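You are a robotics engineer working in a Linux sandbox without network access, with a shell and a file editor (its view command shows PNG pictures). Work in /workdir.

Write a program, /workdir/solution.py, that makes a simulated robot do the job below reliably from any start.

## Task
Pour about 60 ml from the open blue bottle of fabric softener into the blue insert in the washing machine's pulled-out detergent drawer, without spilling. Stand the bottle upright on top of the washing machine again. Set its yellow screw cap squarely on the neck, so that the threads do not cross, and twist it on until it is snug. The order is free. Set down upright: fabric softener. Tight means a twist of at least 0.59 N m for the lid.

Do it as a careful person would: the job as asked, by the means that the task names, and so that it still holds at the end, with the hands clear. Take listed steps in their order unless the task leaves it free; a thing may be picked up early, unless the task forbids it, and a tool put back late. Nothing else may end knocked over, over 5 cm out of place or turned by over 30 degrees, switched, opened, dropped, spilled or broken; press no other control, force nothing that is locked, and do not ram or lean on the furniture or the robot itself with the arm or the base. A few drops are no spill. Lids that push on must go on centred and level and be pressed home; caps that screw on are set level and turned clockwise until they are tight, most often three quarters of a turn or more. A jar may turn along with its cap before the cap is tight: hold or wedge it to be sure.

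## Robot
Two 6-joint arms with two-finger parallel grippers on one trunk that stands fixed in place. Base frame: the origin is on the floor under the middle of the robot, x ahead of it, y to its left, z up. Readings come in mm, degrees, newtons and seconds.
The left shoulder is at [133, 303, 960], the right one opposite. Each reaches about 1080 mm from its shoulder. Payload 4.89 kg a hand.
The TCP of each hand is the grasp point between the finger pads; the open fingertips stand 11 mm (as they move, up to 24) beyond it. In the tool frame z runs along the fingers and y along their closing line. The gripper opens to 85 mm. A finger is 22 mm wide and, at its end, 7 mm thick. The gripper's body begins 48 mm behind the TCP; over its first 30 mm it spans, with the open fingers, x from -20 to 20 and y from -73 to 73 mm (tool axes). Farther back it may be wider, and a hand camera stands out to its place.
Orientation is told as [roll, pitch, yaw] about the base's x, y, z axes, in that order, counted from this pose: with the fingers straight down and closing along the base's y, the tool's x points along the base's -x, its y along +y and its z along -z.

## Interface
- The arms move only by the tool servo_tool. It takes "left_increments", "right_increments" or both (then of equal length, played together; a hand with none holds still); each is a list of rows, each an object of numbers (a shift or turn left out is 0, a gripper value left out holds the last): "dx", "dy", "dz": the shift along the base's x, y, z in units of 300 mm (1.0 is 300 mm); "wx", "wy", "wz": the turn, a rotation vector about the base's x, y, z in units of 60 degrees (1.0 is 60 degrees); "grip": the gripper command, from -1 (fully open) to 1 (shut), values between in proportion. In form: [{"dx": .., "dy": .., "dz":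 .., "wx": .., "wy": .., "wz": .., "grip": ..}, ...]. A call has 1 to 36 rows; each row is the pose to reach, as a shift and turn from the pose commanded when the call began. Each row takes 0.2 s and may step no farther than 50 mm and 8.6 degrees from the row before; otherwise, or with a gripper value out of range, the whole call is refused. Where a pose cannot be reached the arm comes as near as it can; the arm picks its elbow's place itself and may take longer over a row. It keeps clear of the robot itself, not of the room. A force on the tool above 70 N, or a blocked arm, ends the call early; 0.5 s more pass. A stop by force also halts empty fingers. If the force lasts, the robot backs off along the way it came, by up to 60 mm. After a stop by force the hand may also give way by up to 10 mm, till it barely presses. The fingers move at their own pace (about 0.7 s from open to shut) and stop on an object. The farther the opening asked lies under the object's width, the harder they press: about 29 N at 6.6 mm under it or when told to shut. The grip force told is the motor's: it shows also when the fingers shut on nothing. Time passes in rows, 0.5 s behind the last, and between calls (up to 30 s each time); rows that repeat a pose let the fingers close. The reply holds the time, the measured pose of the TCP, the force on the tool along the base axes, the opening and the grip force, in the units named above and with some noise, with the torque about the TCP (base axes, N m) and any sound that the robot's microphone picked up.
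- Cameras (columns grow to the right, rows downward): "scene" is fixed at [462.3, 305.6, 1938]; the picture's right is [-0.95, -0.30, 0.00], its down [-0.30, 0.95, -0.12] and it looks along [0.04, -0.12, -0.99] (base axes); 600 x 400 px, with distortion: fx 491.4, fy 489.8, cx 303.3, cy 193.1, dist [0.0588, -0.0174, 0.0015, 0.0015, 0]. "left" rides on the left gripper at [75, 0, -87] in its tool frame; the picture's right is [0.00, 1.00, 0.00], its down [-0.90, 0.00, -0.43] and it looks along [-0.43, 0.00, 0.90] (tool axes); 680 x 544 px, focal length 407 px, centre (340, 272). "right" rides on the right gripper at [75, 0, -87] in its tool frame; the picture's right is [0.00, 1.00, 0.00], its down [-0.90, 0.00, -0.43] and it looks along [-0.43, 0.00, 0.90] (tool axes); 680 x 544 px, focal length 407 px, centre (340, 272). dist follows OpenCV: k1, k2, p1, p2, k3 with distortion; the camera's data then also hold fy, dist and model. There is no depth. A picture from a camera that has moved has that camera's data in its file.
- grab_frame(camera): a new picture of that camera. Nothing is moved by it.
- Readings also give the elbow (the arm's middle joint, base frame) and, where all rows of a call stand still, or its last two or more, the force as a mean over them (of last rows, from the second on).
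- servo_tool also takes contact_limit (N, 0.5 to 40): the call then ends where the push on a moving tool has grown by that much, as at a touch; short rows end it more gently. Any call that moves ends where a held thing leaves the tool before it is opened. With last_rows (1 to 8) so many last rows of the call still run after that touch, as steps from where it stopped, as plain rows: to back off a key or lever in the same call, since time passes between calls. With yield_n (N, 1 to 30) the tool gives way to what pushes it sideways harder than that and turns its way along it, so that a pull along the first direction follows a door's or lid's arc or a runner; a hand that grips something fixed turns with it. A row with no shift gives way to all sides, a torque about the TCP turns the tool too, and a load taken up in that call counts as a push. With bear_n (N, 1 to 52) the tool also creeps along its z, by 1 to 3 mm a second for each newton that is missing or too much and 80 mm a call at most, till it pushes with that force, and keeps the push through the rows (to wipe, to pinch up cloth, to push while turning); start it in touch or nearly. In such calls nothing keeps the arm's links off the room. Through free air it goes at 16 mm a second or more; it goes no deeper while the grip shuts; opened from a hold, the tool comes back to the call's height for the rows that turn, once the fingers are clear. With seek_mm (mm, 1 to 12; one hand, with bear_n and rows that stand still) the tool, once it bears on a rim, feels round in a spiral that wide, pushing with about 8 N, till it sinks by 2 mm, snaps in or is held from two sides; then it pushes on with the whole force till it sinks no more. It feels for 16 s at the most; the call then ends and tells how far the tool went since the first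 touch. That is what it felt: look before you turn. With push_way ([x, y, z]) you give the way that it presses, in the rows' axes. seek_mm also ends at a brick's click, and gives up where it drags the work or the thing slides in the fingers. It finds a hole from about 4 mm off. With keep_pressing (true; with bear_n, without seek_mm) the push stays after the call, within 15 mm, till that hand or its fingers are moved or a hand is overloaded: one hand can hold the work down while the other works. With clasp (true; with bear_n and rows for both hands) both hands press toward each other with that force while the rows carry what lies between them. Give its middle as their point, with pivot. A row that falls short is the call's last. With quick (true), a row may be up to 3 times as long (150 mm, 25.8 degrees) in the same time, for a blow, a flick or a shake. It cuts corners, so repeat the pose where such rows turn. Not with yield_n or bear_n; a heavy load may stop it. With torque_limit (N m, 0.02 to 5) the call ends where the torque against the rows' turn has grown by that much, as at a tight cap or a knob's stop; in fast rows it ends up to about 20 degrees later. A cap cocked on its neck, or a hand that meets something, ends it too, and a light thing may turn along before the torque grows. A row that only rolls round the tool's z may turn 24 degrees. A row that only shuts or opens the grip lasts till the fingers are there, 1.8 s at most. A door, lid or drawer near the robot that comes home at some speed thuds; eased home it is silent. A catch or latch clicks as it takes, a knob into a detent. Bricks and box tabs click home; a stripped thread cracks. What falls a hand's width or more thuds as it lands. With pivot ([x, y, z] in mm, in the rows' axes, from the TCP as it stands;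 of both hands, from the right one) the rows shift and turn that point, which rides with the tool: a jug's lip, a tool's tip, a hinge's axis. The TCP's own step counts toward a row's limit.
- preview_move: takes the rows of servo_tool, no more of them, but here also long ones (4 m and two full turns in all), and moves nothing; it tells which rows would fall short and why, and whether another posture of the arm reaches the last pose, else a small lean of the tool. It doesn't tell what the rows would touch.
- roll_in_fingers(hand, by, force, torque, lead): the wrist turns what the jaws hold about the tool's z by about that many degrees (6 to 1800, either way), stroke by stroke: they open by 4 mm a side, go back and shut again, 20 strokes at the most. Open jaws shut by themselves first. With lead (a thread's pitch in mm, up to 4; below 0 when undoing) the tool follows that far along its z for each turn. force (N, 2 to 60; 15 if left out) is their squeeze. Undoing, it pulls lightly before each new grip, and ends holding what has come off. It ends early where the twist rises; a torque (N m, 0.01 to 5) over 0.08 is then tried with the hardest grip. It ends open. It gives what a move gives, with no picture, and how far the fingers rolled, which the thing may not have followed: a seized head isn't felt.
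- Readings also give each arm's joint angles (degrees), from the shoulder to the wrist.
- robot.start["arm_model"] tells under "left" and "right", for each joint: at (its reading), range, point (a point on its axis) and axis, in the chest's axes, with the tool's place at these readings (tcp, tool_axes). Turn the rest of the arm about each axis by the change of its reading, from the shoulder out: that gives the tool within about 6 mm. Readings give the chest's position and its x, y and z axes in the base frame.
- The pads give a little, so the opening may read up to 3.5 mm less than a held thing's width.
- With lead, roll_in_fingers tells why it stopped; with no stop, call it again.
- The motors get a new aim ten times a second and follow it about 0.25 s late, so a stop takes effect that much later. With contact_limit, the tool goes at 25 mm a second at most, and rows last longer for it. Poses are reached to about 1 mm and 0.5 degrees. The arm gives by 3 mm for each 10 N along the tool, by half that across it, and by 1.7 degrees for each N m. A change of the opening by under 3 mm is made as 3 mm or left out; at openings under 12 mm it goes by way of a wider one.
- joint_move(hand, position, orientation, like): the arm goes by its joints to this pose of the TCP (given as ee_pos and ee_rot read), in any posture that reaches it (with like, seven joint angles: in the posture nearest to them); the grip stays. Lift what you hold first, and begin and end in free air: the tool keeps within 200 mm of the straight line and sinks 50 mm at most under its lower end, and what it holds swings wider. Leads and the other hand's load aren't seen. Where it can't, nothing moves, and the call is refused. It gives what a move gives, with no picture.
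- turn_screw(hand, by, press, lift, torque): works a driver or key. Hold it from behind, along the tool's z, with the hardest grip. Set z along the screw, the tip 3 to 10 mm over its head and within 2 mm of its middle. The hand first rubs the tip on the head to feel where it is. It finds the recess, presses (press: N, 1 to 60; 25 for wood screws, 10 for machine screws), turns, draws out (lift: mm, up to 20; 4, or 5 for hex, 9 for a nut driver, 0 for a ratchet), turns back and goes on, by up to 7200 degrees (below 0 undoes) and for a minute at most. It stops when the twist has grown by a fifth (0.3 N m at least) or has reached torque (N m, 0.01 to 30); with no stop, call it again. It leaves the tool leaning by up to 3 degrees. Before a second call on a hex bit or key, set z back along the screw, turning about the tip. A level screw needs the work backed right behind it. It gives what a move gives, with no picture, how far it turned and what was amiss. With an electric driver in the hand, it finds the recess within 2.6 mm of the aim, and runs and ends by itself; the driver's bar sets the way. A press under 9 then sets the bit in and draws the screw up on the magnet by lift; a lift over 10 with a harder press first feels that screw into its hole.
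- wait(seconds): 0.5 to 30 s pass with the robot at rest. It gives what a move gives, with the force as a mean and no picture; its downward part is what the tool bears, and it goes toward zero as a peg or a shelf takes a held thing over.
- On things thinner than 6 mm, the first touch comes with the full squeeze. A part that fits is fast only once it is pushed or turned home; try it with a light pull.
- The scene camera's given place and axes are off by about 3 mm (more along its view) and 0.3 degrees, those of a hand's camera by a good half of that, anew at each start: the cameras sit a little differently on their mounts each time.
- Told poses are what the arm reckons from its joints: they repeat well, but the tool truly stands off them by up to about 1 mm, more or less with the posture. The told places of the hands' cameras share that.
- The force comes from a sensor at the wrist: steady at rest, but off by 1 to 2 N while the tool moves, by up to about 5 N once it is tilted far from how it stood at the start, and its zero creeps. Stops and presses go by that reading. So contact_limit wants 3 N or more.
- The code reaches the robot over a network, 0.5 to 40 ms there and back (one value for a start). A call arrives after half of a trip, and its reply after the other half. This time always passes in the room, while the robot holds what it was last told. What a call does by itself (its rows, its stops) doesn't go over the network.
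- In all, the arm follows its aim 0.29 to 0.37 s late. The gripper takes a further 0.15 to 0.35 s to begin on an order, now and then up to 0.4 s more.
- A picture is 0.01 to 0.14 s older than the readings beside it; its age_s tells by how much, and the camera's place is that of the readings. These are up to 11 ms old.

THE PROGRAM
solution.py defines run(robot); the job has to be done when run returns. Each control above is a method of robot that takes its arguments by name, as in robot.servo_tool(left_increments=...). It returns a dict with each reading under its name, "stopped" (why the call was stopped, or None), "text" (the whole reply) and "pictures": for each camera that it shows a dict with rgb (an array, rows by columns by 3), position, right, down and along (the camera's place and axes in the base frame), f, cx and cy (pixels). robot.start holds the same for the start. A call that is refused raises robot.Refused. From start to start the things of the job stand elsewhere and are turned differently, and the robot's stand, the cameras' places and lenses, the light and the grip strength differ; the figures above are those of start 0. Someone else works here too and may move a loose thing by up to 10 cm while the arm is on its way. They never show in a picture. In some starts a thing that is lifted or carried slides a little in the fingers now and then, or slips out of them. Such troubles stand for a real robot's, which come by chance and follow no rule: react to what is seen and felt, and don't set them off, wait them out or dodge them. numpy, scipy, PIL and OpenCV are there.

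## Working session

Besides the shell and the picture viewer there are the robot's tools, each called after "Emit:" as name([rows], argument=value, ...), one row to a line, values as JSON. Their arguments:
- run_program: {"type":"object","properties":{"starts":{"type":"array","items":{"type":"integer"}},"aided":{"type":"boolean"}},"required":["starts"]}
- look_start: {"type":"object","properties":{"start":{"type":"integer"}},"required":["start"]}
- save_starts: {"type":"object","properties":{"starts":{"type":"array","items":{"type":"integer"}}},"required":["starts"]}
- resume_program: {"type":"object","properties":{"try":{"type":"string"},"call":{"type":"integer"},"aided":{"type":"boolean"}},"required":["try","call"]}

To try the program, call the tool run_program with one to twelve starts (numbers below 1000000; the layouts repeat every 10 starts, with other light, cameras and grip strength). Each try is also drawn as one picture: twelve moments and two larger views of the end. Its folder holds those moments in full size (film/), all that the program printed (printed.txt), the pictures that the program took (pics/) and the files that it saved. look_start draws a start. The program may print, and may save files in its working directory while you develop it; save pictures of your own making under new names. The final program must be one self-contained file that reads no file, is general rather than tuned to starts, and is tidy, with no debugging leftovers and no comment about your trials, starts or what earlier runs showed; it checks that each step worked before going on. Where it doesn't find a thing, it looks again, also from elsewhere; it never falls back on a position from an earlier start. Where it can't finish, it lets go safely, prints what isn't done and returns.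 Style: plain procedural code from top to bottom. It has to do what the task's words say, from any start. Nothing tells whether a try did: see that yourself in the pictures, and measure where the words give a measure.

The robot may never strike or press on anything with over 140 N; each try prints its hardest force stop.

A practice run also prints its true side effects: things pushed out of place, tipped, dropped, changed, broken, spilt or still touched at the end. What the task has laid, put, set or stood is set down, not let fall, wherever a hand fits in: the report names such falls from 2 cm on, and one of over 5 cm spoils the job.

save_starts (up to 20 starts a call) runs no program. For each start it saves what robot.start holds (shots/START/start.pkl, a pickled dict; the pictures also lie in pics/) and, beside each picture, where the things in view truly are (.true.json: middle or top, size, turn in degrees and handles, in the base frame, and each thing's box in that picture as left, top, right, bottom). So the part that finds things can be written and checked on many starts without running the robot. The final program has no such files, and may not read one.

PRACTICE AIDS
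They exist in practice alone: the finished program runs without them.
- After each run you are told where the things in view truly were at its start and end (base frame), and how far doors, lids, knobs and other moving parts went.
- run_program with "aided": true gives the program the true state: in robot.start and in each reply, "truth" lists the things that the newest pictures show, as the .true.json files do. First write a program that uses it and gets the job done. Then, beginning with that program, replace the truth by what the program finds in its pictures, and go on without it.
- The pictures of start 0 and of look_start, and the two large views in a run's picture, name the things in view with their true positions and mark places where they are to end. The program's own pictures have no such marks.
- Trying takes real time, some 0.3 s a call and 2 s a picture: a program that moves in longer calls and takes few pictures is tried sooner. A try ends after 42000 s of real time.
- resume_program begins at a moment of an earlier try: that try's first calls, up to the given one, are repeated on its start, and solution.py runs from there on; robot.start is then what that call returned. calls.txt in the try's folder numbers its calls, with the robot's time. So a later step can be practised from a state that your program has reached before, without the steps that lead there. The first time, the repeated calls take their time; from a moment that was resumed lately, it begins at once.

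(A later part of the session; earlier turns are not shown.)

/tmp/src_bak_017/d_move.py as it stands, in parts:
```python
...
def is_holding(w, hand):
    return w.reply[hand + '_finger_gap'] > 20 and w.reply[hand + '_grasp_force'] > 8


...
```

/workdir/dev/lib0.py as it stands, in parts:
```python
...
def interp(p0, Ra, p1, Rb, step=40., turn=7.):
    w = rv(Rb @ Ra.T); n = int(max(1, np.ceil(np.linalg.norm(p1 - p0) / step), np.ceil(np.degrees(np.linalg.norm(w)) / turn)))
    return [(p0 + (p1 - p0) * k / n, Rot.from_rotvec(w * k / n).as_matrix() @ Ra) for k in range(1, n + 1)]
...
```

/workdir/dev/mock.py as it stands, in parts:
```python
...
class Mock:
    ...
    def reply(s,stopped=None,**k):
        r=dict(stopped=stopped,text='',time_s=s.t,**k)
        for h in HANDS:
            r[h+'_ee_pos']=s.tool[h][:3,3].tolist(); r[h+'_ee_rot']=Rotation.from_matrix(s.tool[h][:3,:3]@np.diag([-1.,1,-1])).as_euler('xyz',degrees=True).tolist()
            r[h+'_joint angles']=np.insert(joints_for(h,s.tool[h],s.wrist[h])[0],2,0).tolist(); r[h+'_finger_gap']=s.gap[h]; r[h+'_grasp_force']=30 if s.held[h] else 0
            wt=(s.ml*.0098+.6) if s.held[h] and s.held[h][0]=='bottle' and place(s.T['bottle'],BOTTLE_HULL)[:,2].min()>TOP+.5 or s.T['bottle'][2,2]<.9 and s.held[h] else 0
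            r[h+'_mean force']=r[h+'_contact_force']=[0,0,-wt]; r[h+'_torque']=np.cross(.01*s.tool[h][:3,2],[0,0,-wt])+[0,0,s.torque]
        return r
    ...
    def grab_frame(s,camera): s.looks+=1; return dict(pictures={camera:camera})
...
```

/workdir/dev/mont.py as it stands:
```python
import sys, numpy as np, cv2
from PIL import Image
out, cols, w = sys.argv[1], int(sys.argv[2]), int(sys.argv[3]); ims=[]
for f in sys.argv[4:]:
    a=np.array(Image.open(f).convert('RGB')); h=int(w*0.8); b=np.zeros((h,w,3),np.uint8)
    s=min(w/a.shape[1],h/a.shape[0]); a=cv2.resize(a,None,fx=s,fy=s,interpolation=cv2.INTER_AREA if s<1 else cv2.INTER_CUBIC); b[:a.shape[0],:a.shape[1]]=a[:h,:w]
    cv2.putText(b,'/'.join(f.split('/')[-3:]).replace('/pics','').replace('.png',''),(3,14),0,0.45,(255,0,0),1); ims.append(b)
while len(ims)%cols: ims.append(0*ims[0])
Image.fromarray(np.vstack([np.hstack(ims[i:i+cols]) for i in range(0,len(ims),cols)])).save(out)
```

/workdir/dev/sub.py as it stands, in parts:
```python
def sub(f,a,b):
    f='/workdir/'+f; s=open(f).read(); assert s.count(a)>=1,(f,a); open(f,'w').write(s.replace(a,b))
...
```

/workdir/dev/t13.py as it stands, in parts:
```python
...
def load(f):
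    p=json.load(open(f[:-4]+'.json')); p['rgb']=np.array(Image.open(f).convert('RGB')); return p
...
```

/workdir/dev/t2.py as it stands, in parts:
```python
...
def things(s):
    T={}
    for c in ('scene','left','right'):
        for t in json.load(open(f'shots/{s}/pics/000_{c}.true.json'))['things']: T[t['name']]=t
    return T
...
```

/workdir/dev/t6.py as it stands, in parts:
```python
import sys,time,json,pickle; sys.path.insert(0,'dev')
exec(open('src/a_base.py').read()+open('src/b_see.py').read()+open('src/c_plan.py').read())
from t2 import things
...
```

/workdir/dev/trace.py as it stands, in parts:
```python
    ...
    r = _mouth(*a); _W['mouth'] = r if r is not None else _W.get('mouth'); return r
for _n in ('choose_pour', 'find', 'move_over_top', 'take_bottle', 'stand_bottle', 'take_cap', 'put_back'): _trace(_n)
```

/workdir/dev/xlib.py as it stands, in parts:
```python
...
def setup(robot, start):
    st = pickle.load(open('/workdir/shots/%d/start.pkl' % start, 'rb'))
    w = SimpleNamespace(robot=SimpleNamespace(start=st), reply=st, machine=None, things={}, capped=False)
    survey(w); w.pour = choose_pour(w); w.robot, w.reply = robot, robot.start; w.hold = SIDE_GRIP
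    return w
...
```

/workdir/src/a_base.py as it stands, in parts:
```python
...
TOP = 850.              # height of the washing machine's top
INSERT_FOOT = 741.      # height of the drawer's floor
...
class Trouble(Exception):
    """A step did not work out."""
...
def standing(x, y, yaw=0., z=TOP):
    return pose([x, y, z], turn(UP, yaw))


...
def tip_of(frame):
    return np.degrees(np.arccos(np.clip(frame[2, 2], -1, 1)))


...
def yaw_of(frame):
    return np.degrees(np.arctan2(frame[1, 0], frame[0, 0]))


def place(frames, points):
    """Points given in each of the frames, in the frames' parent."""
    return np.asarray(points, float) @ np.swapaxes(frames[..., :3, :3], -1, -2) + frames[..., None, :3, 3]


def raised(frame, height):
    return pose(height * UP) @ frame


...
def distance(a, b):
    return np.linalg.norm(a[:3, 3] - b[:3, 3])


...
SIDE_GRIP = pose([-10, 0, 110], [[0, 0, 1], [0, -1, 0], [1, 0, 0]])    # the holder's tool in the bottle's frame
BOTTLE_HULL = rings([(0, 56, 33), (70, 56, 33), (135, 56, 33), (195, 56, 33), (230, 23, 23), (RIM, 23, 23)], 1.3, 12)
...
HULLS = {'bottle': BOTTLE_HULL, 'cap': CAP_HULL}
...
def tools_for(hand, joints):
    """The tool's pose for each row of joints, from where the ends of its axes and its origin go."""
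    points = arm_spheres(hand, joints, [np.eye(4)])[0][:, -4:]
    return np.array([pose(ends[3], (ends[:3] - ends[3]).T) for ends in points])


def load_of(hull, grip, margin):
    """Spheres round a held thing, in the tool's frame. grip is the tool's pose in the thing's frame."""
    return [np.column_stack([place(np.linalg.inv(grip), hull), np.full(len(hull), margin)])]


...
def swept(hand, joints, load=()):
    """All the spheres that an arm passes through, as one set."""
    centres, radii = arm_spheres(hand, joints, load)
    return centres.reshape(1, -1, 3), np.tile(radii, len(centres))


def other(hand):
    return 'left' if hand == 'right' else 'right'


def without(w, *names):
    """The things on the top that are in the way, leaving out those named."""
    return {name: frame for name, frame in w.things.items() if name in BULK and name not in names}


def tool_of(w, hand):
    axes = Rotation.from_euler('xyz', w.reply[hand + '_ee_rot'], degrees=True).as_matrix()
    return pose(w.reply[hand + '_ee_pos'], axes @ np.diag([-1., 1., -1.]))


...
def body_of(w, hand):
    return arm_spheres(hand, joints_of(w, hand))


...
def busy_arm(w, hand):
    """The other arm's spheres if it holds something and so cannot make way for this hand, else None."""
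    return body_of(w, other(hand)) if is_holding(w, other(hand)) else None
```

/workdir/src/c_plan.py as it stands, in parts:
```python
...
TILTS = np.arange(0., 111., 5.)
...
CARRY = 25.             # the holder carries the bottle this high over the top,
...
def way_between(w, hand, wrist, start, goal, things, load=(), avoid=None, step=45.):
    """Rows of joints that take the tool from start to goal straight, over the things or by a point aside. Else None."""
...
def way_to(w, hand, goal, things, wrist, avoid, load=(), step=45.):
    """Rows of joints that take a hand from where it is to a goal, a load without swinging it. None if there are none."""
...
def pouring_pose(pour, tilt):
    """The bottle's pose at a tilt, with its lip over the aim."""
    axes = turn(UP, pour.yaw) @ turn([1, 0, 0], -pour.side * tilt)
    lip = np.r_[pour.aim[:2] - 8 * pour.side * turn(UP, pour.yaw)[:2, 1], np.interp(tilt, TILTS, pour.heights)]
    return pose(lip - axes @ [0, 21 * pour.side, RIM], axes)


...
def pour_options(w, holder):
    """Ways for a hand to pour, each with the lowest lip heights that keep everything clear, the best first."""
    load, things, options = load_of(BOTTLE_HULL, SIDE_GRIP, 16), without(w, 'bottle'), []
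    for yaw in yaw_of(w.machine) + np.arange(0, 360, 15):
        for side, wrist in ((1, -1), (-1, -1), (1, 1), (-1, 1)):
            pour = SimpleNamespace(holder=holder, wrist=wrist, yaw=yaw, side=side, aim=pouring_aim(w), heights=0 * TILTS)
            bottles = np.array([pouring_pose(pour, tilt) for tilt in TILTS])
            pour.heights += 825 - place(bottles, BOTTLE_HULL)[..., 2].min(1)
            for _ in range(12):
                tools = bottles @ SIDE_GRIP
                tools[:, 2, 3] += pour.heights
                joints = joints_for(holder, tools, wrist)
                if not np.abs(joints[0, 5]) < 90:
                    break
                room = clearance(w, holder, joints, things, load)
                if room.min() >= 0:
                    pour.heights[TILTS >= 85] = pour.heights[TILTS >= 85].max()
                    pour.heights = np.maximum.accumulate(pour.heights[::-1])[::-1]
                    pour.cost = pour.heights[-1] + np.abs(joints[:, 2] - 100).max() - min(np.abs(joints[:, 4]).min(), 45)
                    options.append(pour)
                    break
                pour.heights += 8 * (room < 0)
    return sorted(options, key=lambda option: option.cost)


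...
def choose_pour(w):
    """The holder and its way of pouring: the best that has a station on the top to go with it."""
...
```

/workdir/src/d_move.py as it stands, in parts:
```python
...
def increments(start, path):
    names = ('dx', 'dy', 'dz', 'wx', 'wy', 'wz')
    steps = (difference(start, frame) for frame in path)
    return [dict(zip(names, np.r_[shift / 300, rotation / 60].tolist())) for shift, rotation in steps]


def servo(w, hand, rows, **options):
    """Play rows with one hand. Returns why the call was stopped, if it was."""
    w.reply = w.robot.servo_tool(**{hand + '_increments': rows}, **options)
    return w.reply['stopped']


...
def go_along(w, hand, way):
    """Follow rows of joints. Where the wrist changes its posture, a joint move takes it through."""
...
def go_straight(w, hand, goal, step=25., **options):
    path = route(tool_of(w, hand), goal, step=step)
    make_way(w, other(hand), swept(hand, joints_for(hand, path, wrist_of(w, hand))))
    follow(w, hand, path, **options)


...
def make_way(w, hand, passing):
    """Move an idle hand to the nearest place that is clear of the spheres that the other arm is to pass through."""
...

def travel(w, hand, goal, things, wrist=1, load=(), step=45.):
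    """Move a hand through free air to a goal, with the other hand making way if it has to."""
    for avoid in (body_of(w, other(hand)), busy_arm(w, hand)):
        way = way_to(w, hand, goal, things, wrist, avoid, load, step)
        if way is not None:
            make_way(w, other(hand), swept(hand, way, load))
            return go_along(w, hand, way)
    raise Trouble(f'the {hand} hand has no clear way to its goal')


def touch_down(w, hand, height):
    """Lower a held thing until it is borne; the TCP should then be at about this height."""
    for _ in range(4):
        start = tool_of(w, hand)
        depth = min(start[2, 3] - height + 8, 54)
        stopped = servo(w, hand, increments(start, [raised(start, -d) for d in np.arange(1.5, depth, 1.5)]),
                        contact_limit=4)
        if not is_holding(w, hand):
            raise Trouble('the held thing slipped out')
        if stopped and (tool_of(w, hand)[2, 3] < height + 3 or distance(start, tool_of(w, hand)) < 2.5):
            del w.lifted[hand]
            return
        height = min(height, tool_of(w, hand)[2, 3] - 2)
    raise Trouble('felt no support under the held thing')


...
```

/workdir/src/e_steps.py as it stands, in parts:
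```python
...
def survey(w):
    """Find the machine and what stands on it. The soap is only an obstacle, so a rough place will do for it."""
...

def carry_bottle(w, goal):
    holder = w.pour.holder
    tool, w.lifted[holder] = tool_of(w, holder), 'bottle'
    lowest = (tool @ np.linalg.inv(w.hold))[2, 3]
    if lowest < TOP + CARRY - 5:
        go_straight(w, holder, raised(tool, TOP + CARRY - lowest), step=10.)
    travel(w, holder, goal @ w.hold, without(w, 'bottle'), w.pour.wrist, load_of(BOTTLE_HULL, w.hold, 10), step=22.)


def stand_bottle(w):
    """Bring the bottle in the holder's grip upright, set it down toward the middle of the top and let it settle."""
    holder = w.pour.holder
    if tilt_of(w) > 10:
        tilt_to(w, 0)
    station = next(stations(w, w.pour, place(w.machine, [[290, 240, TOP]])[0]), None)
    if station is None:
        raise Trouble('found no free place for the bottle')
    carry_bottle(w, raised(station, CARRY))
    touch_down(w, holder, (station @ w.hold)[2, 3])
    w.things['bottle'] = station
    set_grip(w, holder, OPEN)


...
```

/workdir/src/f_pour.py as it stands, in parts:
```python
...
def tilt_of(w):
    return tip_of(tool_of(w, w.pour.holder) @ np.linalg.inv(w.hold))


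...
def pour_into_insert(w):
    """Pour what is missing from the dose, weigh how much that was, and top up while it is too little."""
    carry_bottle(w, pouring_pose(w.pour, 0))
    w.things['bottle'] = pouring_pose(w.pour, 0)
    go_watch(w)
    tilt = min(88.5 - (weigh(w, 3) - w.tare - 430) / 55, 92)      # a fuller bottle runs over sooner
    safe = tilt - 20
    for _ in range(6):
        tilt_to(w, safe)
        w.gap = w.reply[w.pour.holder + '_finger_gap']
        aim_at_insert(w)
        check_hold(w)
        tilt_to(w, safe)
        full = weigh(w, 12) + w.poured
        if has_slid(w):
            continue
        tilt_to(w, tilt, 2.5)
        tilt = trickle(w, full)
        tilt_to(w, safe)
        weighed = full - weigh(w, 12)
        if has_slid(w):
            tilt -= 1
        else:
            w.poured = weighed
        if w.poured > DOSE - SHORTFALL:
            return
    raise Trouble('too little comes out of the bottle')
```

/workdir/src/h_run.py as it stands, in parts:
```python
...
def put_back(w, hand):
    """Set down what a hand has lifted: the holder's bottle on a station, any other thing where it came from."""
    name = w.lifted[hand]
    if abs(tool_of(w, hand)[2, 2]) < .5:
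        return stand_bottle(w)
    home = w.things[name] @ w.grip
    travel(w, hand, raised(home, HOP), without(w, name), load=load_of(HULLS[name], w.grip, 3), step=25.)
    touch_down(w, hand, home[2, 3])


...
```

View /workdir/runs/019_start4/film.png

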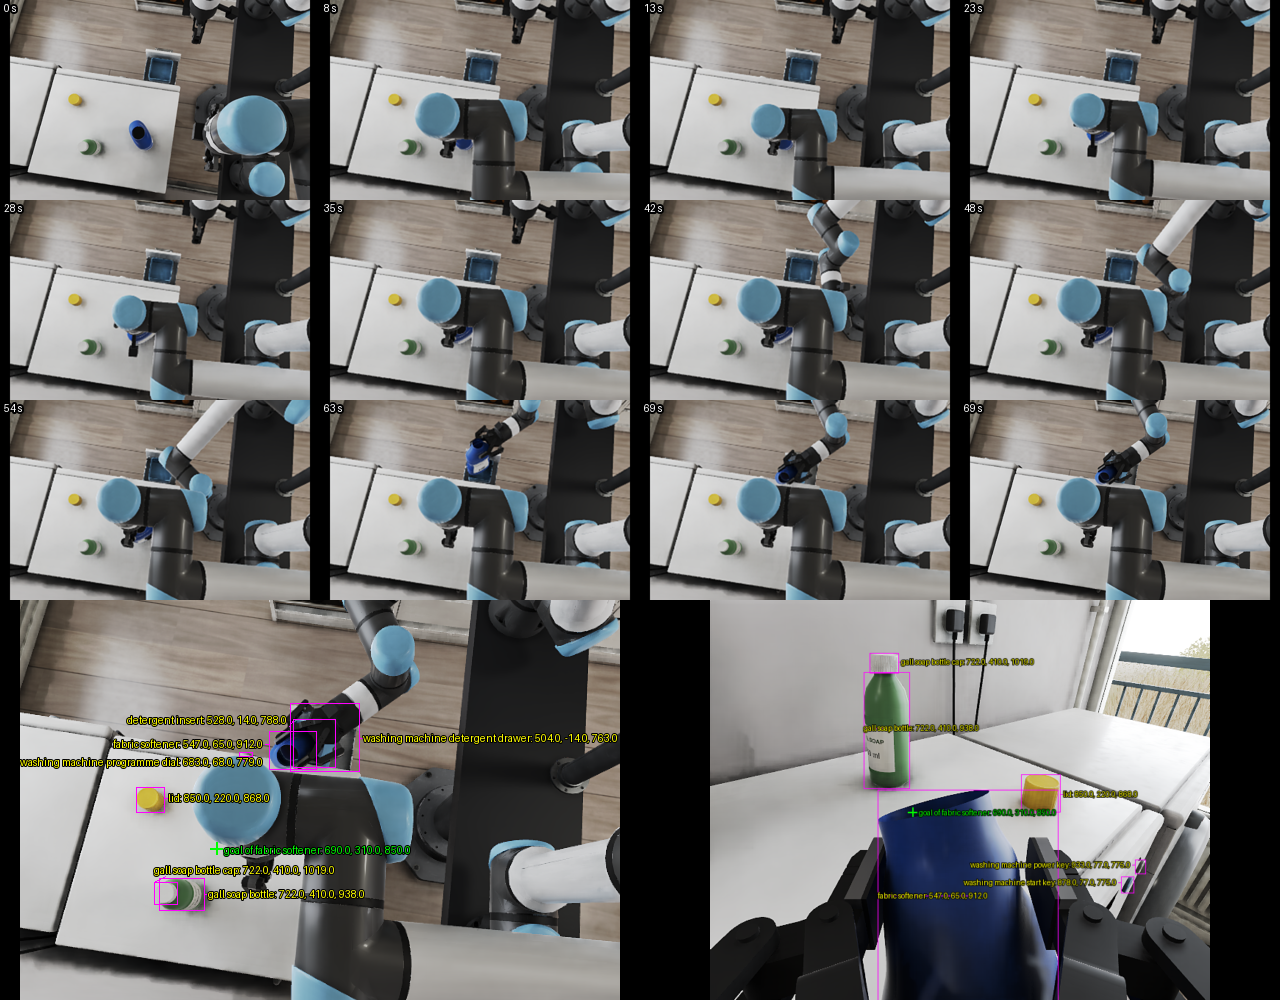

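```bash
cd /workdir; ls runs/019_start4; cat runs/019_start4/calls.txt | cut -c1-330
```

```text
calls.txt
film
film.png
pics
printed.txt
solution.py
1 7.6 s servo_tool
2 7.6 s grab_frame
3 8.8 s servo_tool
4 10.4 s servo_tool
5 10.4 s grab_frame
6 13.3 s servo_tool
7 15.4 s servo_tool
8 23.1 s servo_tool
9 26.7 s servo_tool
10 28.2 s servo_tool
11 30.5 s servo_tool
12 34.7 s servo_tool
13 34.7 s grab_frame
14 39.7 s servo_tool
15 41.8 s joint_move
16 45.6 s servo_tool
17 45.6 s grab_frame
18 47.5 s servo_tool
19 47.5 s grab_frame
20 49.8 s servo_tool
21 52.0 s servo_tool
22 54.1 s servo_tool
23 62.9 s servo_tool
24 64.6 s servo_tool
25 65.7 s servo_tool
26 68.9 s servo_tool
```

```bash
cd /workdir; ls runs/019_start4/film runs/019_start4/pics; python dev/mont.py dev/a.png 2 750 $(ls runs/019_start4/film/* | sed -n '9,12p')
```

```text
runs/019_start4/film:
00_0s.png
01_8s.png
02_13s.png
03_23s.png
04_28s.png
05_35s.png
06_42s.png
07_48s.png
08_54s.png
09_63s.png
10_69s.png
11_69s.png

runs/019_start4/pics:
000_left.json
000_left.png
000_right.json
000_right.png
000_scene.json
000_scene.png
003_left.json
003_left.png
006_left.json
006_left.png
018_left.json
018_left.png
023_left.json
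023_left.png
026_left.json
026_left.png
```

View /workdir/dev/a.png

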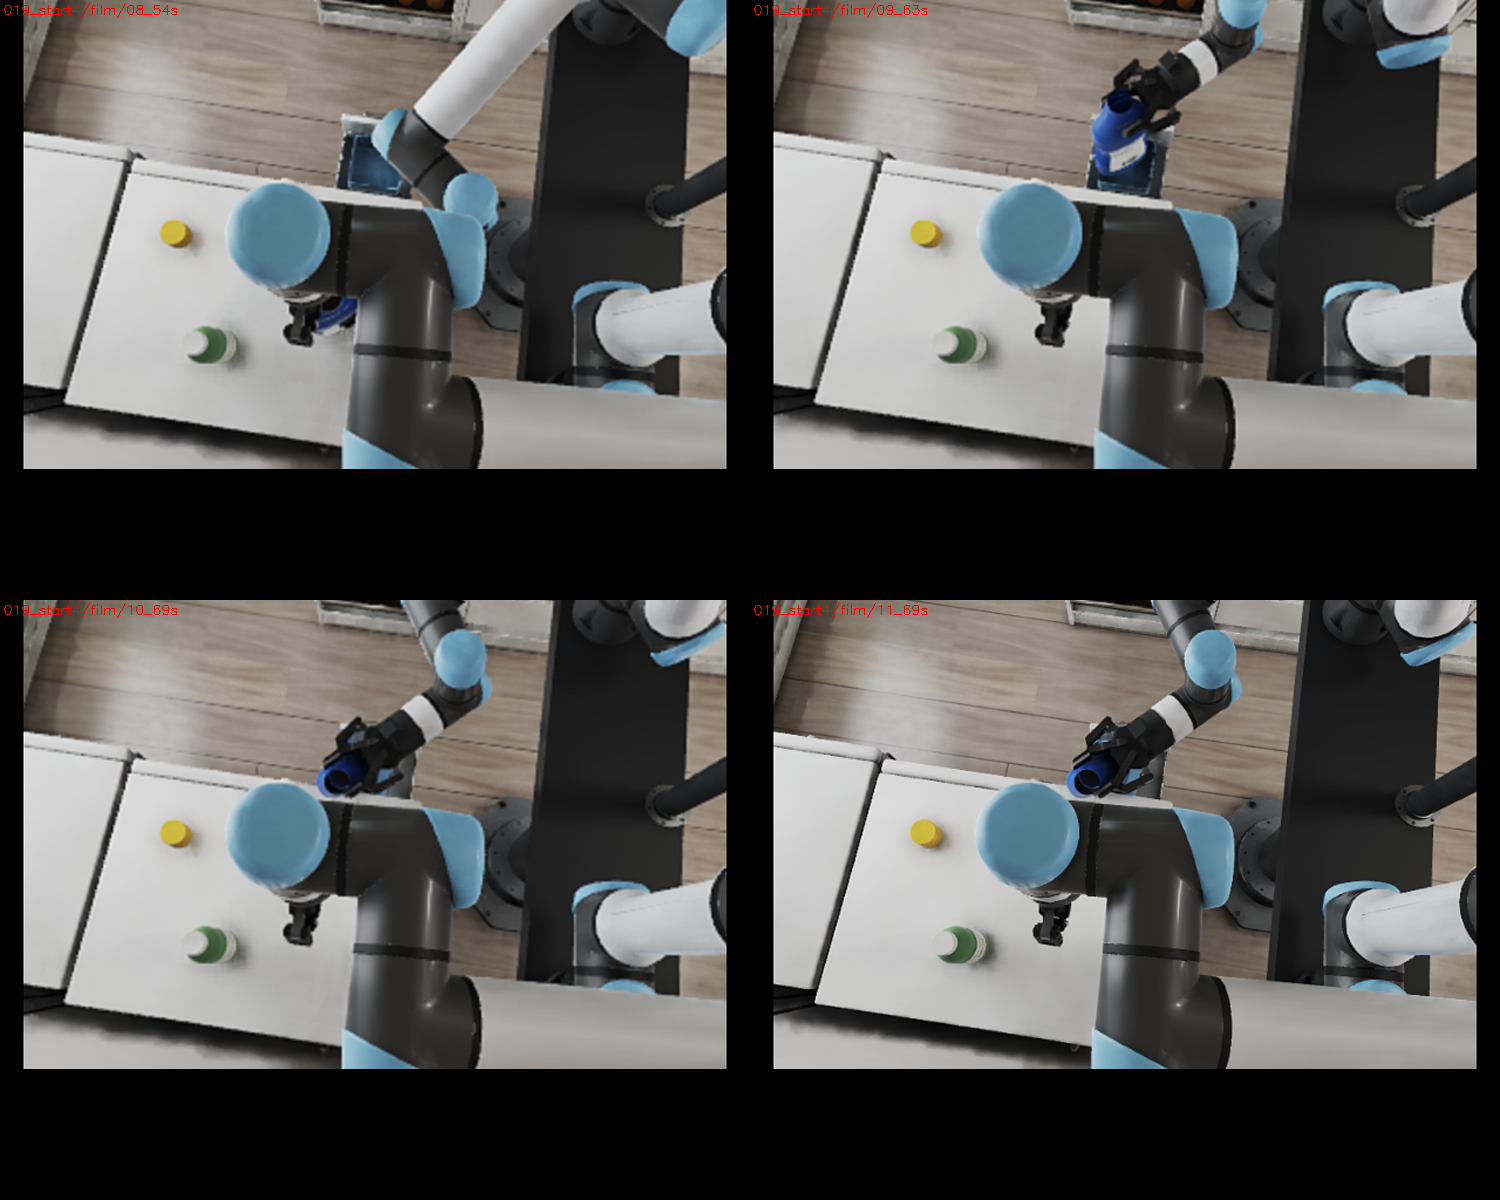

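```bash
cd /workdir; cat > solution.py <<'EOF'
def run(robot):
    print(robot.start['text'])
    print([ (t['name'],t.get('centre'),t.get('yaw'),t.get('tilt')) for t in robot.start.get('truth',[])])
    for c in ('scene','right','left'):
        r=robot.grab_frame(camera=c)
        print([ (t['name'],t.get('centre'),t.get('yaw'),t.get('tilt')) for t in r.get('truth',[]) if 'soft' in t['name'] or 'insert' in t['name']])
EOF
```

```text
(no output)
```

Emit:
resume_program(try="019_start4", call=23, aided=true)

```text
start 4: the program ran to its end; ended at 63 s after 3 calls; force stops 0; side effects: fabric softener is still touched; picture: runs/020_start4/film.png
truly, at the start (base frame, mm): fabric softener middle [527.0, 337.0, 981.0], turned 127.0 degrees; detergent insert middle [504.0, -8.0, 766.0], turned 0.0 degrees; washing machine top top [690.0, 310.0, 850.0], turned -90.0 degrees
truly, at the end (base frame, mm): fabric softener middle [519.0, -23.0, 920.0], turned 41.0 degrees; detergent insert middle [504.0, -9.0, 766.0], turned 0.0 degrees; washing machine top top [690.0, 310.0, 850.0], turned -90.0 degrees; washing machine detergent drawer middle [504.0, -33.0, 763.0], slid to 170.0 (shut 0.0, open 170.0); washing machine programme dial middle [683.0, 68.0, 779.0], turned to 0.0 degrees (shut 0.0, open 300.0); gall soap bottle cap middle [722.0, 410.0, 1019.0], turned -90.0 degrees; gall soap bottle middle [722.0, 410.0, 938.0], turned -90.0 degrees; lid middle [850.0, 220.0, 868.0], turned -90.0 degrees; washing machine start key middle [878.0, 77.0, 775.0], slid to -0.0 (shut 0.0, open 2.0)
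truly, parts that move: washing machine programme dial turns from 0 (shut) to 300 (open) degrees: 0 at the start, 0 to 0 on the way, 0 at the end; washing machine detergent drawer slides from 0 (shut) to 170 (open) mm: 170 at the start, 170 to 170 on the way, 170 at the end; washing machine start key slides from 0 (shut) to 2 (open) mm: -0 at the start, -0 to -0 on the way, -0 at the end
time_s: 62.9
left_ee_pos: [525.9, 318.3, 1229.3]
left_ee_rot: [0.0, 0.0, -0.1]
left_contact_force: [0.2, 0.2, -0.1]
left_torque: [-0.03, 0.02, 0.02]
left_finger_gap: 85.2
left_grasp_force: 0.0
left_joint angles: [-4.0, -3.1, 0.0, 80.4, 77.2, 90.0, -4.0]
left_elbow: [37.0, 410.9, 1384.0]
right_ee_pos: [518.0, -25.9, 979.6]
right_ee_rot: [143.4, 88.1, 8.5]
right_contact_force: [-4.6, 3.1, 53.4]
right_torque: [0.27, -0.02, -0.19]
right_finger_gap: 58.4
right_grasp_force: 31.8
right_joint angles: [16.1, 11.8, 0.0, 128.8, 52.3, -60.9, -0.3]
right_elbow: [141.9, -388.9, 1376.1]
right joints allow a turn about the tool's z of: [170.0, -170.0]
chest position: [-0.9, 0.3, 959.9]
chest axes: [[1.0, 0.0, 0.001], [0.0, 1.0, -0.0002], [-0.001, 0.0002, 1.0]]
[('fabric softener', [519.0, -23.0, 920.0], 41.0, 3), ('detergent insert', [504.0, -9.0, 766.0], 0.0, 0), ('washing machine top', None, -90.0, None), ('washing machine detergent drawer', [504.0, -33.0, 763.0], None, None), ('washing machine programme dial', [683.0, 68.0, 779.0], None, None), ('gall soap bottle cap', [722.0, 410.0, 1019.0], -90.0, 0), ('gall soap bottle', [722.0, 410.0, 938.0], -90.0, 0), ('lid', [850.0, 220.0, 868.0], -90.0, 0), ('washing machine start key', [878.0, 77.0, 775.0], None, None)]
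[('fabric softener', [519.0, -23.0, 920.0], 41.0, 3), ('detergent insert', [504.0, -9.0, 766.0], 0.0, 0)]
[('fabric softener', [519.0, -23.0, 920.0], 41.0, 3), ('detergent insert', [504.0, -9.0, 766.0], 0.0, 0)]
[('fabric softener', [519.0, -23.0, 920.0], 41.0, 3), ('detergent insert', [504.0, -9.0, 766.0], 0.0, 0)]
```

```bash
cd /workdir; cat dev/xlib.py; cat dev/x6.py; cat > /tmp/r4.py <<'EOF'
import sys,glob,pickle; sys.path.insert(0,'dev')
exec(''.join(open(f).read() for f in sorted(glob.glob('src/[a-h]_*.py'))))
np.set_printoptions(precision=1,suppress=True,linewidth=200)
st=pickle.load(open('shots/4/start.pkl','rb'))
w=SimpleNamespace(robot=SimpleNamespace(start=st),reply=st,machine=None,things={},lifted={})
survey(w); w.pour=choose_pour(w); print(w.machine[:2,3],yaw_of(w.machine),w.pour)
b=standing(525.8,318.7,42)
way=way_between(w,'right',-1,raised(b,25)@SIDE_GRIP,pouring_pose(w.pour,0)@SIDE_GRIP,without(w,'bottle'),load_of(BOTTLE_HULL,SIDE_GRIP,10),step=22.)
print(len(way)); print(tools_for('right',way)[:,:3,3])
pickle.dump((w.machine,w.things,vars(w.pour)),open('/tmp/w4.pkl','wb'))
EOF
python /tmp/r4.py
```

```text
import json, time, pickle
LOG = []
def setup(robot, start):
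    st = pickle.load(open('/workdir/shots/%d/start.pkl' % start, 'rb'))
    w = SimpleNamespace(robot=SimpleNamespace(start=st), reply=st, machine=None, things={}, capped=False)
    survey(w); w.pour = choose_pour(w); w.robot, w.reply = robot, robot.start; w.hold = SIDE_GRIP
    return w
def wt(w):
    h = w.pour.holder; z = tool_of(w, h)[:3, 2]
    return float((w.reply[h + '_torque'] + np.cross(.138 * z, w.reply[h + '_contact_force'])) @ np.cross(UP, z) / .148)
def log(w, tag):
    h = w.pour.holder
    r = w.reply; e = dict(tag=tag, t=r['time_s'], F=r.get(h + '_mean force'), f=r[h + '_contact_force'], T=r[h + '_torque'], p=r[h + '_ee_pos'], rot=r[h + '_ee_rot'], q=r[h + '_joint angles'], tilt=tilt_of(w), real=time.time(), W=wt(w), text=[l for l in r['text'].split('\n') if not l.startswith(('left_', 'right_', 'time', 'chest'))])
    LOG.append(e); json.dump(LOG, open('log.json', 'w')); return e
def still(w, tag):
    servo(w, w.pour.holder, [{}]); return log(w, tag)
def roll(w, ds):
    z = tool_of(w, w.pour.holder)[:3, 2] * -w.pour.side
    servo(w, w.pour.holder, [dict(zip(('wx', 'wy', 'wz'), (z * d / 60).tolist())) for d in ds]); return log(w, 'roll')
def bobs(w, n, tag):
    out = []
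    for k in range(n):
        servo(w, w.pour.holder, [{'dz': 5 / 300}, {}, {}, {}]); out.append(log(w, tag)['W'])
    print(tag, 'W %.3f +- %.3f' % (np.mean(out), np.std(out) / np.sqrt(n)), 'F %.3f' % np.mean([e['F'][2] for e in LOG[-n:]]))
    return np.mean(out)

def run(robot):
    w = setup(robot, 5); h = w.pour.holder; c = other(h)
    def truth():
        r = robot.grab_frame(camera='scene'); t = [t for t in r['truth'] if t['name'] == 'fabric softener']
        if t: print('   truth', t[0]['centre'], t[0].get('yaw'), t[0].get('tilt'), 'in tool', (np.linalg.inv(tool_of(w, h)) @ np.r_[t[0]['centre'], 1])[:3].round(1), 'tool tilt %.1f' % tilt_of(w))
    truth()
    for k in range(7):
        out = []
        for _ in range(10):
            tool = tool_of(w, h); follow(w, h, [raised(tool, 5), tool, tool, tool]); log(w, 'b')
            out.append((load_on(w), w.reply[h + '_finger_gap'], w.reply[h + '_mean force'][2] / ML, (w.reply[h + '_torque'] @ tool[:3, 2])))
        out = np.array(out); print('%.0f' % w.reply['time_s'], 'load %.1f' % out[:, 0].mean(), out[:, 0].round(), 'gap', out[:, 1], 'F %.0f' % out[:, 2].mean(), 'Tz %.3f' % out[:, 3].mean())
        truth()
[396.5  90.1] 0.0 namespace(holder='right', wrist=-1, yaw=np.float64(45.0), side=1, aim=array([502.5,  -1.9,   0. ]), heights=array([1096. , 1096. , 1094.1, 1090.1, 1084.2, 1076.4, 1066.8, 1047.3, 1034.2, 1019.5, 1003.2,  985.7,  966.9,  947. ,  926.2,  904.7,  882.5,  867.9,  867.9,  867.9,  867.9,  867.9,  867.9]), cost=np.float64(912.1958216378221))
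38
[[ 518.4  312.   991.2]
 [ 518.4  312.  1007.5]
 [ 518.4  312.  1027.5]
 [ 518.4  312.  1043.8]
 [ 518.4  312.  1050. ]
 [ 518.4  310.7 1050. ]
 [ 518.3  306.6 1050. ]
 [ 518.3  300.  1050. ]
 [ 518.2  290.9 1050. ]
 [ 518.1  279.4 1050. ]
 [ 518.   265.7 1050. ]
 [ 517.9  250.1 1050. ]
 [ 517.8  232.8 1050. ]
 [ 517.7  214.  1050. ]
 [ 517.5  194.  1050. ]
 [ 517.4  173.3 1050. ]
 [ 517.2  152.  1050. ]
 [ 517.1  130.6 1050. ]
 [ 516.9  109.3 1050. ]
 [ 516.8   88.5 1050. ]
 [ 516.6   68.6 1050. ]
 [ 516.5   49.8 1050. ]
 [ 516.4   32.5 1050. ]
 [ 516.3   16.8 1050. ]
 [ 516.2    3.2 1050. ]
 [ 516.1   -8.3 1050. ]
 [ 516.   -17.4 1050. ]
 [ 516.   -24.1 1050. ]
 [ 516.   -28.1 1050. ]
 [ 515.9  -29.4 1050. ]
 [ 515.9  -29.4 1045.9]
 [ 515.9  -29.4 1034.3]
 [ 515.9  -29.4 1017. ]
 [ 515.9  -29.4  996.5]
 [ 515.9  -29.4  976.1]
 [ 515.9  -29.4  958.7]
 [ 515.9  -29.4  947.1]
 [ 515.9  -29.4  943. ]]
```

```bash
cd /workdir; ls runs/020_start4/pics; python dev/mont.py dev/a.png 3 600 $(ls runs/020_start4/pics/*.png | tail -3)
```

```text
034_scene.json
034_scene.png
035_right.json
035_right.png
036_left.json
036_left.png
```

View /workdir/dev/a.png

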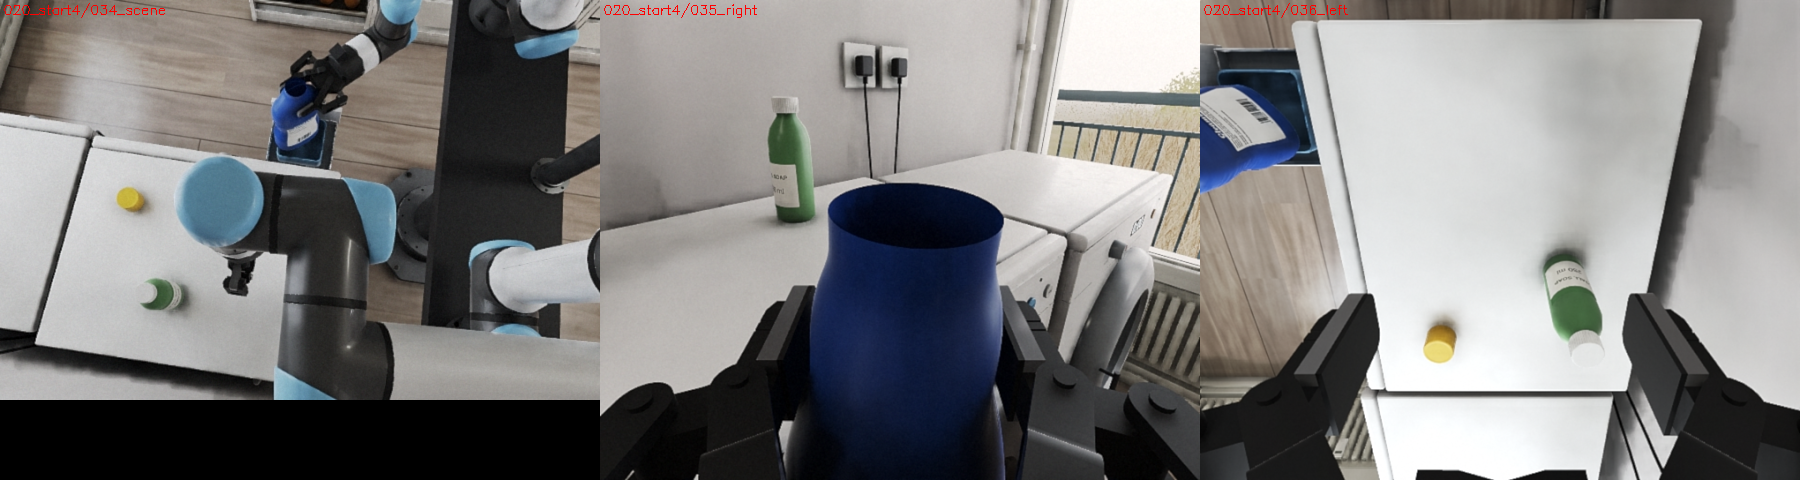

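```bash
cd /workdir; cat > dev/x7.py <<'EOF'

def run(robot):
    w = setup(robot, 4); h = w.pour.holder; w.lifted = {}
    def truth():
        r = robot.grab_frame(camera='scene'); t = [t for t in r['truth'] if t['name'] == 'fabric softener']
        if not t:
            r = robot.grab_frame(camera='right'); t = [t for t in r['truth'] if t['name'] == 'fabric softener']
        r = w.reply
        print('%.1f' % r['time_s'], r[h + '_ee_pos'], 'F', r[h + '_contact_force'], 'gap', r[h + '_finger_gap'], r[h + '_grasp_force'], r['stopped'], [l for l in r['text'].split('\n') if not l.startswith(('left', 'right', 'time', 'chest'))], end=' ')
        if t: print('truth', t[0]['centre'], t[0].get('yaw'), t[0].get('tilt'), 'in tool', (np.linalg.inv(tool_of(w, h)) @ np.r_[t[0]['centre'], 1])[:3].round(1))
    truth()
    way = way_between(w, h, -1, tool_of(w, h), pouring_pose(w.pour, 0) @ SIDE_GRIP, without(w, 'bottle'), load_of(BOTTLE_HULL, SIDE_GRIP, 10), step=22.)
    tools = tools_for(h, way)
    for a, b in ((0, 5), (5, 9), (9, 13), (13, 17), (17, 21), (21, 25), (25, 30)):
        servo(w, h, increments(tool_of(w, h), tools[a:b])); truth()
EOF
cat src/[a-g]_*.py dev/xlib.py dev/x7.py > solution.py
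```

```text
(no output)
```

Emit:
resume_program(try="019_start4", call=22, aided=true)

```text
start 4: the program ran to its end; ended at 71 s after 15 calls; force stops 0; side effects: fabric softener is still touched; picture: runs/021_start4/film.png
truly, at the start (base frame, mm): fabric softener middle [527.0, 337.0, 981.0], turned 127.0 degrees; detergent insert middle [504.0, -8.0, 766.0], turned 0.0 degrees; washing machine top top [690.0, 310.0, 850.0], turned -90.0 degrees
truly, at the end (base frame, mm): fabric softener middle [521.0, -14.0, 981.0], turned 41.0 degrees; detergent insert middle [504.0, -8.0, 766.0], turned 0.0 degrees; washing machine top top [690.0, 310.0, 850.0], turned -90.0 degrees; washing machine detergent drawer middle [504.0, -33.0, 763.0], slid to 170.0 (shut 0.0, open 170.0); gall soap bottle cap middle [722.0, 410.0, 1019.0], turned -90.0 degrees; washing machine programme dial middle [683.0, 68.0, 779.0], turned to 0.0 degrees (shut 0.0, open 300.0); gall soap bottle middle [722.0, 410.0, 938.0], turned -90.0 degrees
truly, parts that move: washing machine programme dial turns from 0 (shut) to 300 (open) degrees: 0 at the start, 0 to 0 on the way, 0 at the end; washing machine detergent drawer slides from 0 (shut) to 170 (open) mm: 170 at the start, 170 to 170 on the way, 170 at the end
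54.1 [518.8, 311.4, 985.3] F [-3.1, -0.5, -7.1] gap 63.2 29.4 None [] truth [525.0, 317.0, 998.0] 42.0 0 in tool [12.7  0.1  8.3]
61.5 [518.9, 311.5, 1050.0] F [-2.6, -1.2, -7.0] gap 56.0 30.9 None [] truth [522.0, 314.0, 984.0] 41.0 1 in tool [-66.   -0.3   3.8]
63.0 [518.1, 291.1, 1049.8] F [-2.3, -0.5, -7.3] gap 56.0 31.0 None [] truth [521.0, 293.0, 984.0] 41.0 0 in tool [-65.8   0.3   3.7]
64.5 [518.6, 231.5, 1051.6] F [-2.5, 0.3, -1.0] gap 54.9 27.6 None [] truth [522.0, 236.0, 982.0] 39.0 1 in tool [-69.6  -0.6   5.6]
66.0 [517.3, 153.3, 1051.8] F [-3.5, 2.0, 4.2] gap 54.9 27.8 None [] truth [520.0, 158.0, 982.0] 40.0 2 in tool [-69.8  -0.9   5. ]
67.4 [517.1, 68.3, 1051.0] F [-3.0, 1.5, 5.1] gap 55.2 28.9 None [] truth [520.0, 79.0, 982.0] 40.0 8 in tool [-69.   -5.5   9.5]
68.9 [515.8, 1.7, 1045.7] F [-3.1, -1.5, -7.3] gap 55.2 29.3 None [] truth [521.0, 15.0, 976.0] 41.0 11 in tool [-69.4  -7.3  13.7]
70.6 [516.6, -29.3, 1050.3] F [-2.4, -0.7, -7.1] gap 55.2 28.9 None [] truth [521.0, -14.0, 981.0] 41.0 12 in tool [-69.4  -7.6  13.8]
```

```bash
cd /workdir; cat dev/sub.py; python - <<'EOF'
import sys; sys.path.insert(0,'dev')
from sub import *
sub('src/c_plan.py',"pour.heights += 825 - place(bottles, BOTTLE_HULL)[..., 2].min(1)","pour.heights += np.interp(TILTS, [0, 40], [TOP + CARRY, 825]) - place(bottles, BOTTLE_HULL)[..., 2].min(1)")
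sub('src/d_move.py','''def travel(w, hand, goal, things, wrist=1, load=(), step=45.):
    """Move a hand through free air to a goal, with the other hand making way if it has to."""
    for avoid in (body_of(w, other(hand)), busy_arm(w, hand)):
        way = way_to(w, hand, goal, things, wrist, avoid, load, step)
        if way is not None:
            make_way(w, other(hand), swept(hand, way, load))
            return go_along(w, hand, way)
    raise Trouble(f'the {hand} hand has no clear way to its goal')
''','''def cleared_way(w, hand, goal, things, wrist=1, load=()):
    """A way for a hand through free air to a goal. The other hand leaves that way if it has to."""
    for avoid in (body_of(w, other(hand)), busy_arm(w, hand)):
        way = way_to(w, hand, goal, things, wrist, avoid, load)
        if way is not None:
            make_way(w, other(hand), swept(hand, way, load))
            return way
    raise Trouble(f'the {hand} hand has no clear way to its goal')


def travel(w, hand, goal, things, wrist=1, load=()):
    go_along(w, hand, cleared_way(w, hand, goal, things, wrist, load))
''')
sub('src/d_move.py','''    """Lower a held thing until it is borne; the TCP should then be at about this height."""
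    for _ in range(4):
        start = tool_of(w, hand)
        depth = min(start[2, 3] - height + 8, 54)
        stopped = servo(w, hand, increments(start, [raised(start, -d) for d in np.arange(1.5, depth, 1.5)]),
                        contact_limit=4)
        if not is_holding(w, hand):
            raise Trouble('the held thing slipped out')
        if stopped and (tool_of(w, hand)[2, 3] < height + 3 or distance(start, tool_of(w, hand)) < 2.5):
            del w.lifted[hand]
            return
        height = min(height, tool_of(w, hand)[2, 3] - 2)
''','''    """Lower a held thing until it is borne: till a touch with the TCP at the expected height, or two at one place."""
    for _ in range(7):
        start = tool_of(w, hand)
        stopped = servo(w, hand, [{'dz': -1.5 * row / 300} for row in range(1, 37)], contact_limit=4)
        if not is_holding(w, hand):
            raise Trouble('the held thing slipped out')
        if stopped and (abs(tool_of(w, hand)[2, 3] - height) < 3 or distance(start, tool_of(w, hand)) < 2.5):
            del w.lifted[hand]
            return
''')
sub('src/e_steps.py','''def carry_bottle(w, goal):
    holder = w.pour.holder
    tool, w.lifted[holder] = tool_of(w, holder), 'bottle'
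    lowest = (tool @ np.linalg.inv(w.hold))[2, 3]
    if lowest < TOP + CARRY - 5:
        go_straight(w, holder, raised(tool, TOP + CARRY - lowest), step=10.)
    travel(w, holder, goal @ w.hold, without(w, 'bottle'), w.pour.wrist, load_of(BOTTLE_HULL, w.hold, 10), step=22.)
''','''def held_bottle(w):
    return tool_of(w, w.pour.holder) @ np.linalg.inv(w.hold)


def carry_bottle(w, goal):
    """Carry the upright bottle in short, slow steps. Returns False as soon as it slips or brushes against anything.

    The bottle is tapered, so a slip changes the fingers' gap. It is then taken to have sunk as far as it could.
    """
    holder = w.pour.holder
    gap, w.lifted[holder] = w.reply[holder + '_finger_gap'], 'bottle'
    go_straight(w, holder, raised(tool_of(w, holder), max(TOP + CARRY - held_bottle(w)[2, 3], 0)), step=10.)
    way = cleared_way(w, holder, goal @ w.hold, without(w, 'bottle'), w.pour.wrist, load_of(BOTTLE_HULL, w.hold, 10))
    for tool in tools_for(holder, way):
        stopped = servo(w, holder, increments(tool_of(w, holder), [tool]), contact_limit=6)
        w.things['bottle'] = held_bottle(w)
        if not is_holding(w, holder):
            raise Trouble('the bottle has slipped out')
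        if stopped or abs(w.reply[holder + '_finger_gap'] - gap) > 2.5:
            x, y, z = (np.linalg.inv(w.machine) @ held_bottle(w))[:3, 3]
            w.hold = raised(w.hold, z - (TOP if min(x, y) > 0 else INSERT_FOOT))
            return False
    return True
''')
sub('src/e_steps.py','''    carry_bottle(w, raised(station, CARRY))
''','''    if not any(carry_bottle(w, raised(station, CARRY)) for _ in range(4)):
        raise Trouble('the bottle keeps slipping')
''')
sub('src/f_pour.py','''    return tip_of(tool_of(w, w.pour.holder) @ np.linalg.inv(w.hold))''','''    return tip_of(held_bottle(w))''')
for f in ('src/f_pour.py','dev/nopour.py'):
    sub(f,'''    carry_bottle(w, pouring_pose(w.pour, 0))
    w.things['bottle'] = pouring_pose(w.pour, 0)
''','''    if not carry_bottle(w, pouring_pose(w.pour, 0)):
        raise Trouble('the bottle has slipped in the fingers')
''')
sub('src/h_run.py',"load=load_of(HULLS[name], w.grip, 3), step=25.)","load=load_of(HULLS[name], w.grip, 3))")
EOF
grep -n "step" src/c_plan.py src/g_cap.py src/e_steps.py src/d_move.py| cut -c1-170
sed -i "s/for _n in ('choose_pour', /for _n in ('carry_bottle', 'choose_pour', /" dev/trace.py
./build.sh dev/trace.py dev/nopour.py; timeout 550 python dev/mock.py real 0 10 2>&1 | cut -c1-400
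```

```text
def sub(f,a,b):
    f='/workdir/'+f; s=open(f).read(); assert s.count(a)>=1,(f,a); open(f,'w').write(s.replace(a,b))
def swap(f,name,new):
    import re
    f='/workdir/'+f; s=open(f).read(); a=s.index('def '+name+'('); m=re.search(r'\n\n\n(?=\S)|\n*\Z',s[a:]); open(f,'w').write(s[:a]+new.strip('\n')+s[a+m.start():])
src/c_plan.py:28:def way_between(w, hand, wrist, start, goal, things, load=(), avoid=None, step=45.):
src/c_plan.py:39:        joints, room = room_at(w, hand, wrist, [start, *route(start, *detour, goal, step=step)], things, load, avoid)
src/c_plan.py:46:    """Rows of joints on the straight line from a to b, so close together that the tool can step from one to the next."""
src/c_plan.py:48:    steps = np.linalg.norm([difference(*pair) for pair in zip(tools, tools[1:])], axis=2) / [44, 7.5]
src/c_plan.py:49:    return a + np.outer(eased(20 * steps.max()), b - a)
src/c_plan.py:74:def way_to(w, hand, goal, things, wrist, avoid, load=(), step=45.):
src/c_plan.py:78:        way = way_between(w, hand, wrist, tool_of(w, hand), goal, things, load, avoid, step)
src/c_plan.py:213:    """A score for a resting cap: being upright counts most, then whether the next step is within reach."""
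src/c_plan.py:215:        next_step = cap_grips(w, [other(w.pour.holder)], cap, (0,), 10)
src/c_plan.py:217:        next_step = [grip for _, grip in cap_grips(w, hands, cap, (45, -45), 2)
src/c_plan.py:219:    return (2 if next_step else bool(cap_grips(w, hands, cap, (0,), 5))) - round(tip_of(cap) / 30)
src/g_cap.py:58:    follow(w, capper, route(tool_of(w, capper), raised(over, 15), over, step=10.))
src/g_cap.py:75:        go_straight(w, capper, raised(tool_of(w, capper), slip), step=10.)
src/g_cap.py:107:        go_straight(w, capper, raised(tool, beside[2, 3] - tool[2, 3]), step=10., contact_limit=10)
src/e_steps.py:17:            go_straight(w, hand, from_above([x, side * y, 1280], side * yaw), step=40., contact_limit=15)
src/e_steps.py:104:        path = route(raised(grip, HOP), raised(end, HOP), backed(end, APPROACH), step=25.)
src/e_steps.py:114:        follow(w, hand, route(start, raised(start, HOP), raised(end, HOP), step=25.))
src/e_steps.py:148:            go_straight(w, holder, backed(bottle @ SIDE_GRIP, back), step=15.)
src/e_steps.py:172:    """Carry the upright bottle in short, slow steps. Returns False as soon as it slips or brushes against anything.
src/e_steps.py:178:    go_straight(w, holder, raised(tool_of(w, holder), max(TOP + CARRY - held_bottle(w)[2, 3], 0)), step=10.)
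src/e_steps.py:209:    go_straight(w, w.pour.holder, w.things['bottle'] @ SIDE_GRIP, step=10.)
src/d_move.py:8:    steps = (difference(start, frame) for frame in path)
src/d_move.py:9:    return [dict(zip(names, np.r_[shift / 300, rotation / 60].tolist())) for shift, rotation in steps]
src/d_move.py:40:def go_straight(w, hand, goal, step=25., **options):
src/d_move.py:41:    path = route(tool_of(w, hand), goal, step=step)
1457 solution.py
0 t 256 cpu 5 looks 13 ('right', 60, 1, -1, 868) station [214. 231.] 60 ml 56 worst (-11.6, 'right', 'servo', array([556., 294., 960.]), 165) ['b', 'Done: about 56 ml'] 
1 t 232 cpu 6 looks 11 ('right', 45, 1, -1, 868) station [252. 199.] 45 ml 59 worst (-0.9, 'left', 'servo', array([ 321.,   20., 1028.]), 148) ['Done: about 59 ml'] 
2 t 299 cpu 12 looks 21 ('right', 30, 1, -1, 868) station [253. 163.] 30 ml 59 worst (-8.5, 'left', 'servo', array([ 823.,  241., 1039.]), 193) ['A step failed: found no better place for the cap.', 'c0', 'Done: about 59 ml'] 
3 t 253 cpu 5 looks 13 ('right', 30, 1, -1, 868) station [249. 195.] -150 ml 58 worst (-0.0, 'right', 'servo', array([637., 262., 960.]), 249) ['b', 'Done: about 58 ml'] 
4 t 251 cpu 5 looks 13 ('right', 30, 1, -1, 868) station [251. 192.] -150 ml 59 worst (-0.9, 'right', 'servo', array([ 415.,  277., 1074.]), 37) ['b', 'Done: about 59 ml'] 
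5 t 252 cpu 7 looks 13 ('right', 45, 1, -1, 868) station [247. 201.] 45 ml 57 worst (-5.1, 'right', 'servo', array([587., 265., 985.]), 154) ['b', 'Done: about 57 ml'] 
6 t 248 cpu 5 looks 13 ('right', 30, 1, -1, 868) station [256. 199.] 30 ml 59 worst (-10.9, 'right', 'servo', array([ 572., -127.,  876.]), 123) ['b', 'Done: about 59 ml'] 
7 t 256 cpu 6 looks 13 ('left', 270, 1, -1, 868) station [295. 196.] 165 ml 55 worst (-0.0, 'left', 'servo', array([639., -44., 960.]), 253) ['b', 'Done: about 55 ml'] 
8 t 244 cpu 4 looks 13 ('right', 150, -1, 1, 884) station [ 94. 130.] 150 ml 59 worst (-1.8, 'right', 'servo', array([ 331., -118.,  890.]), 118) ['b', 'Done: about 59 ml'] 
9 t 254 cpu 6 looks 13 ('right', 45, 1, -1, 868) station [211. 232.] -135 ml 59 worst (-9.1, 'left', 'servo', array([ 441.,  423., 1276.]), 1) ['b', 'Done: about 59 ml'] 
```

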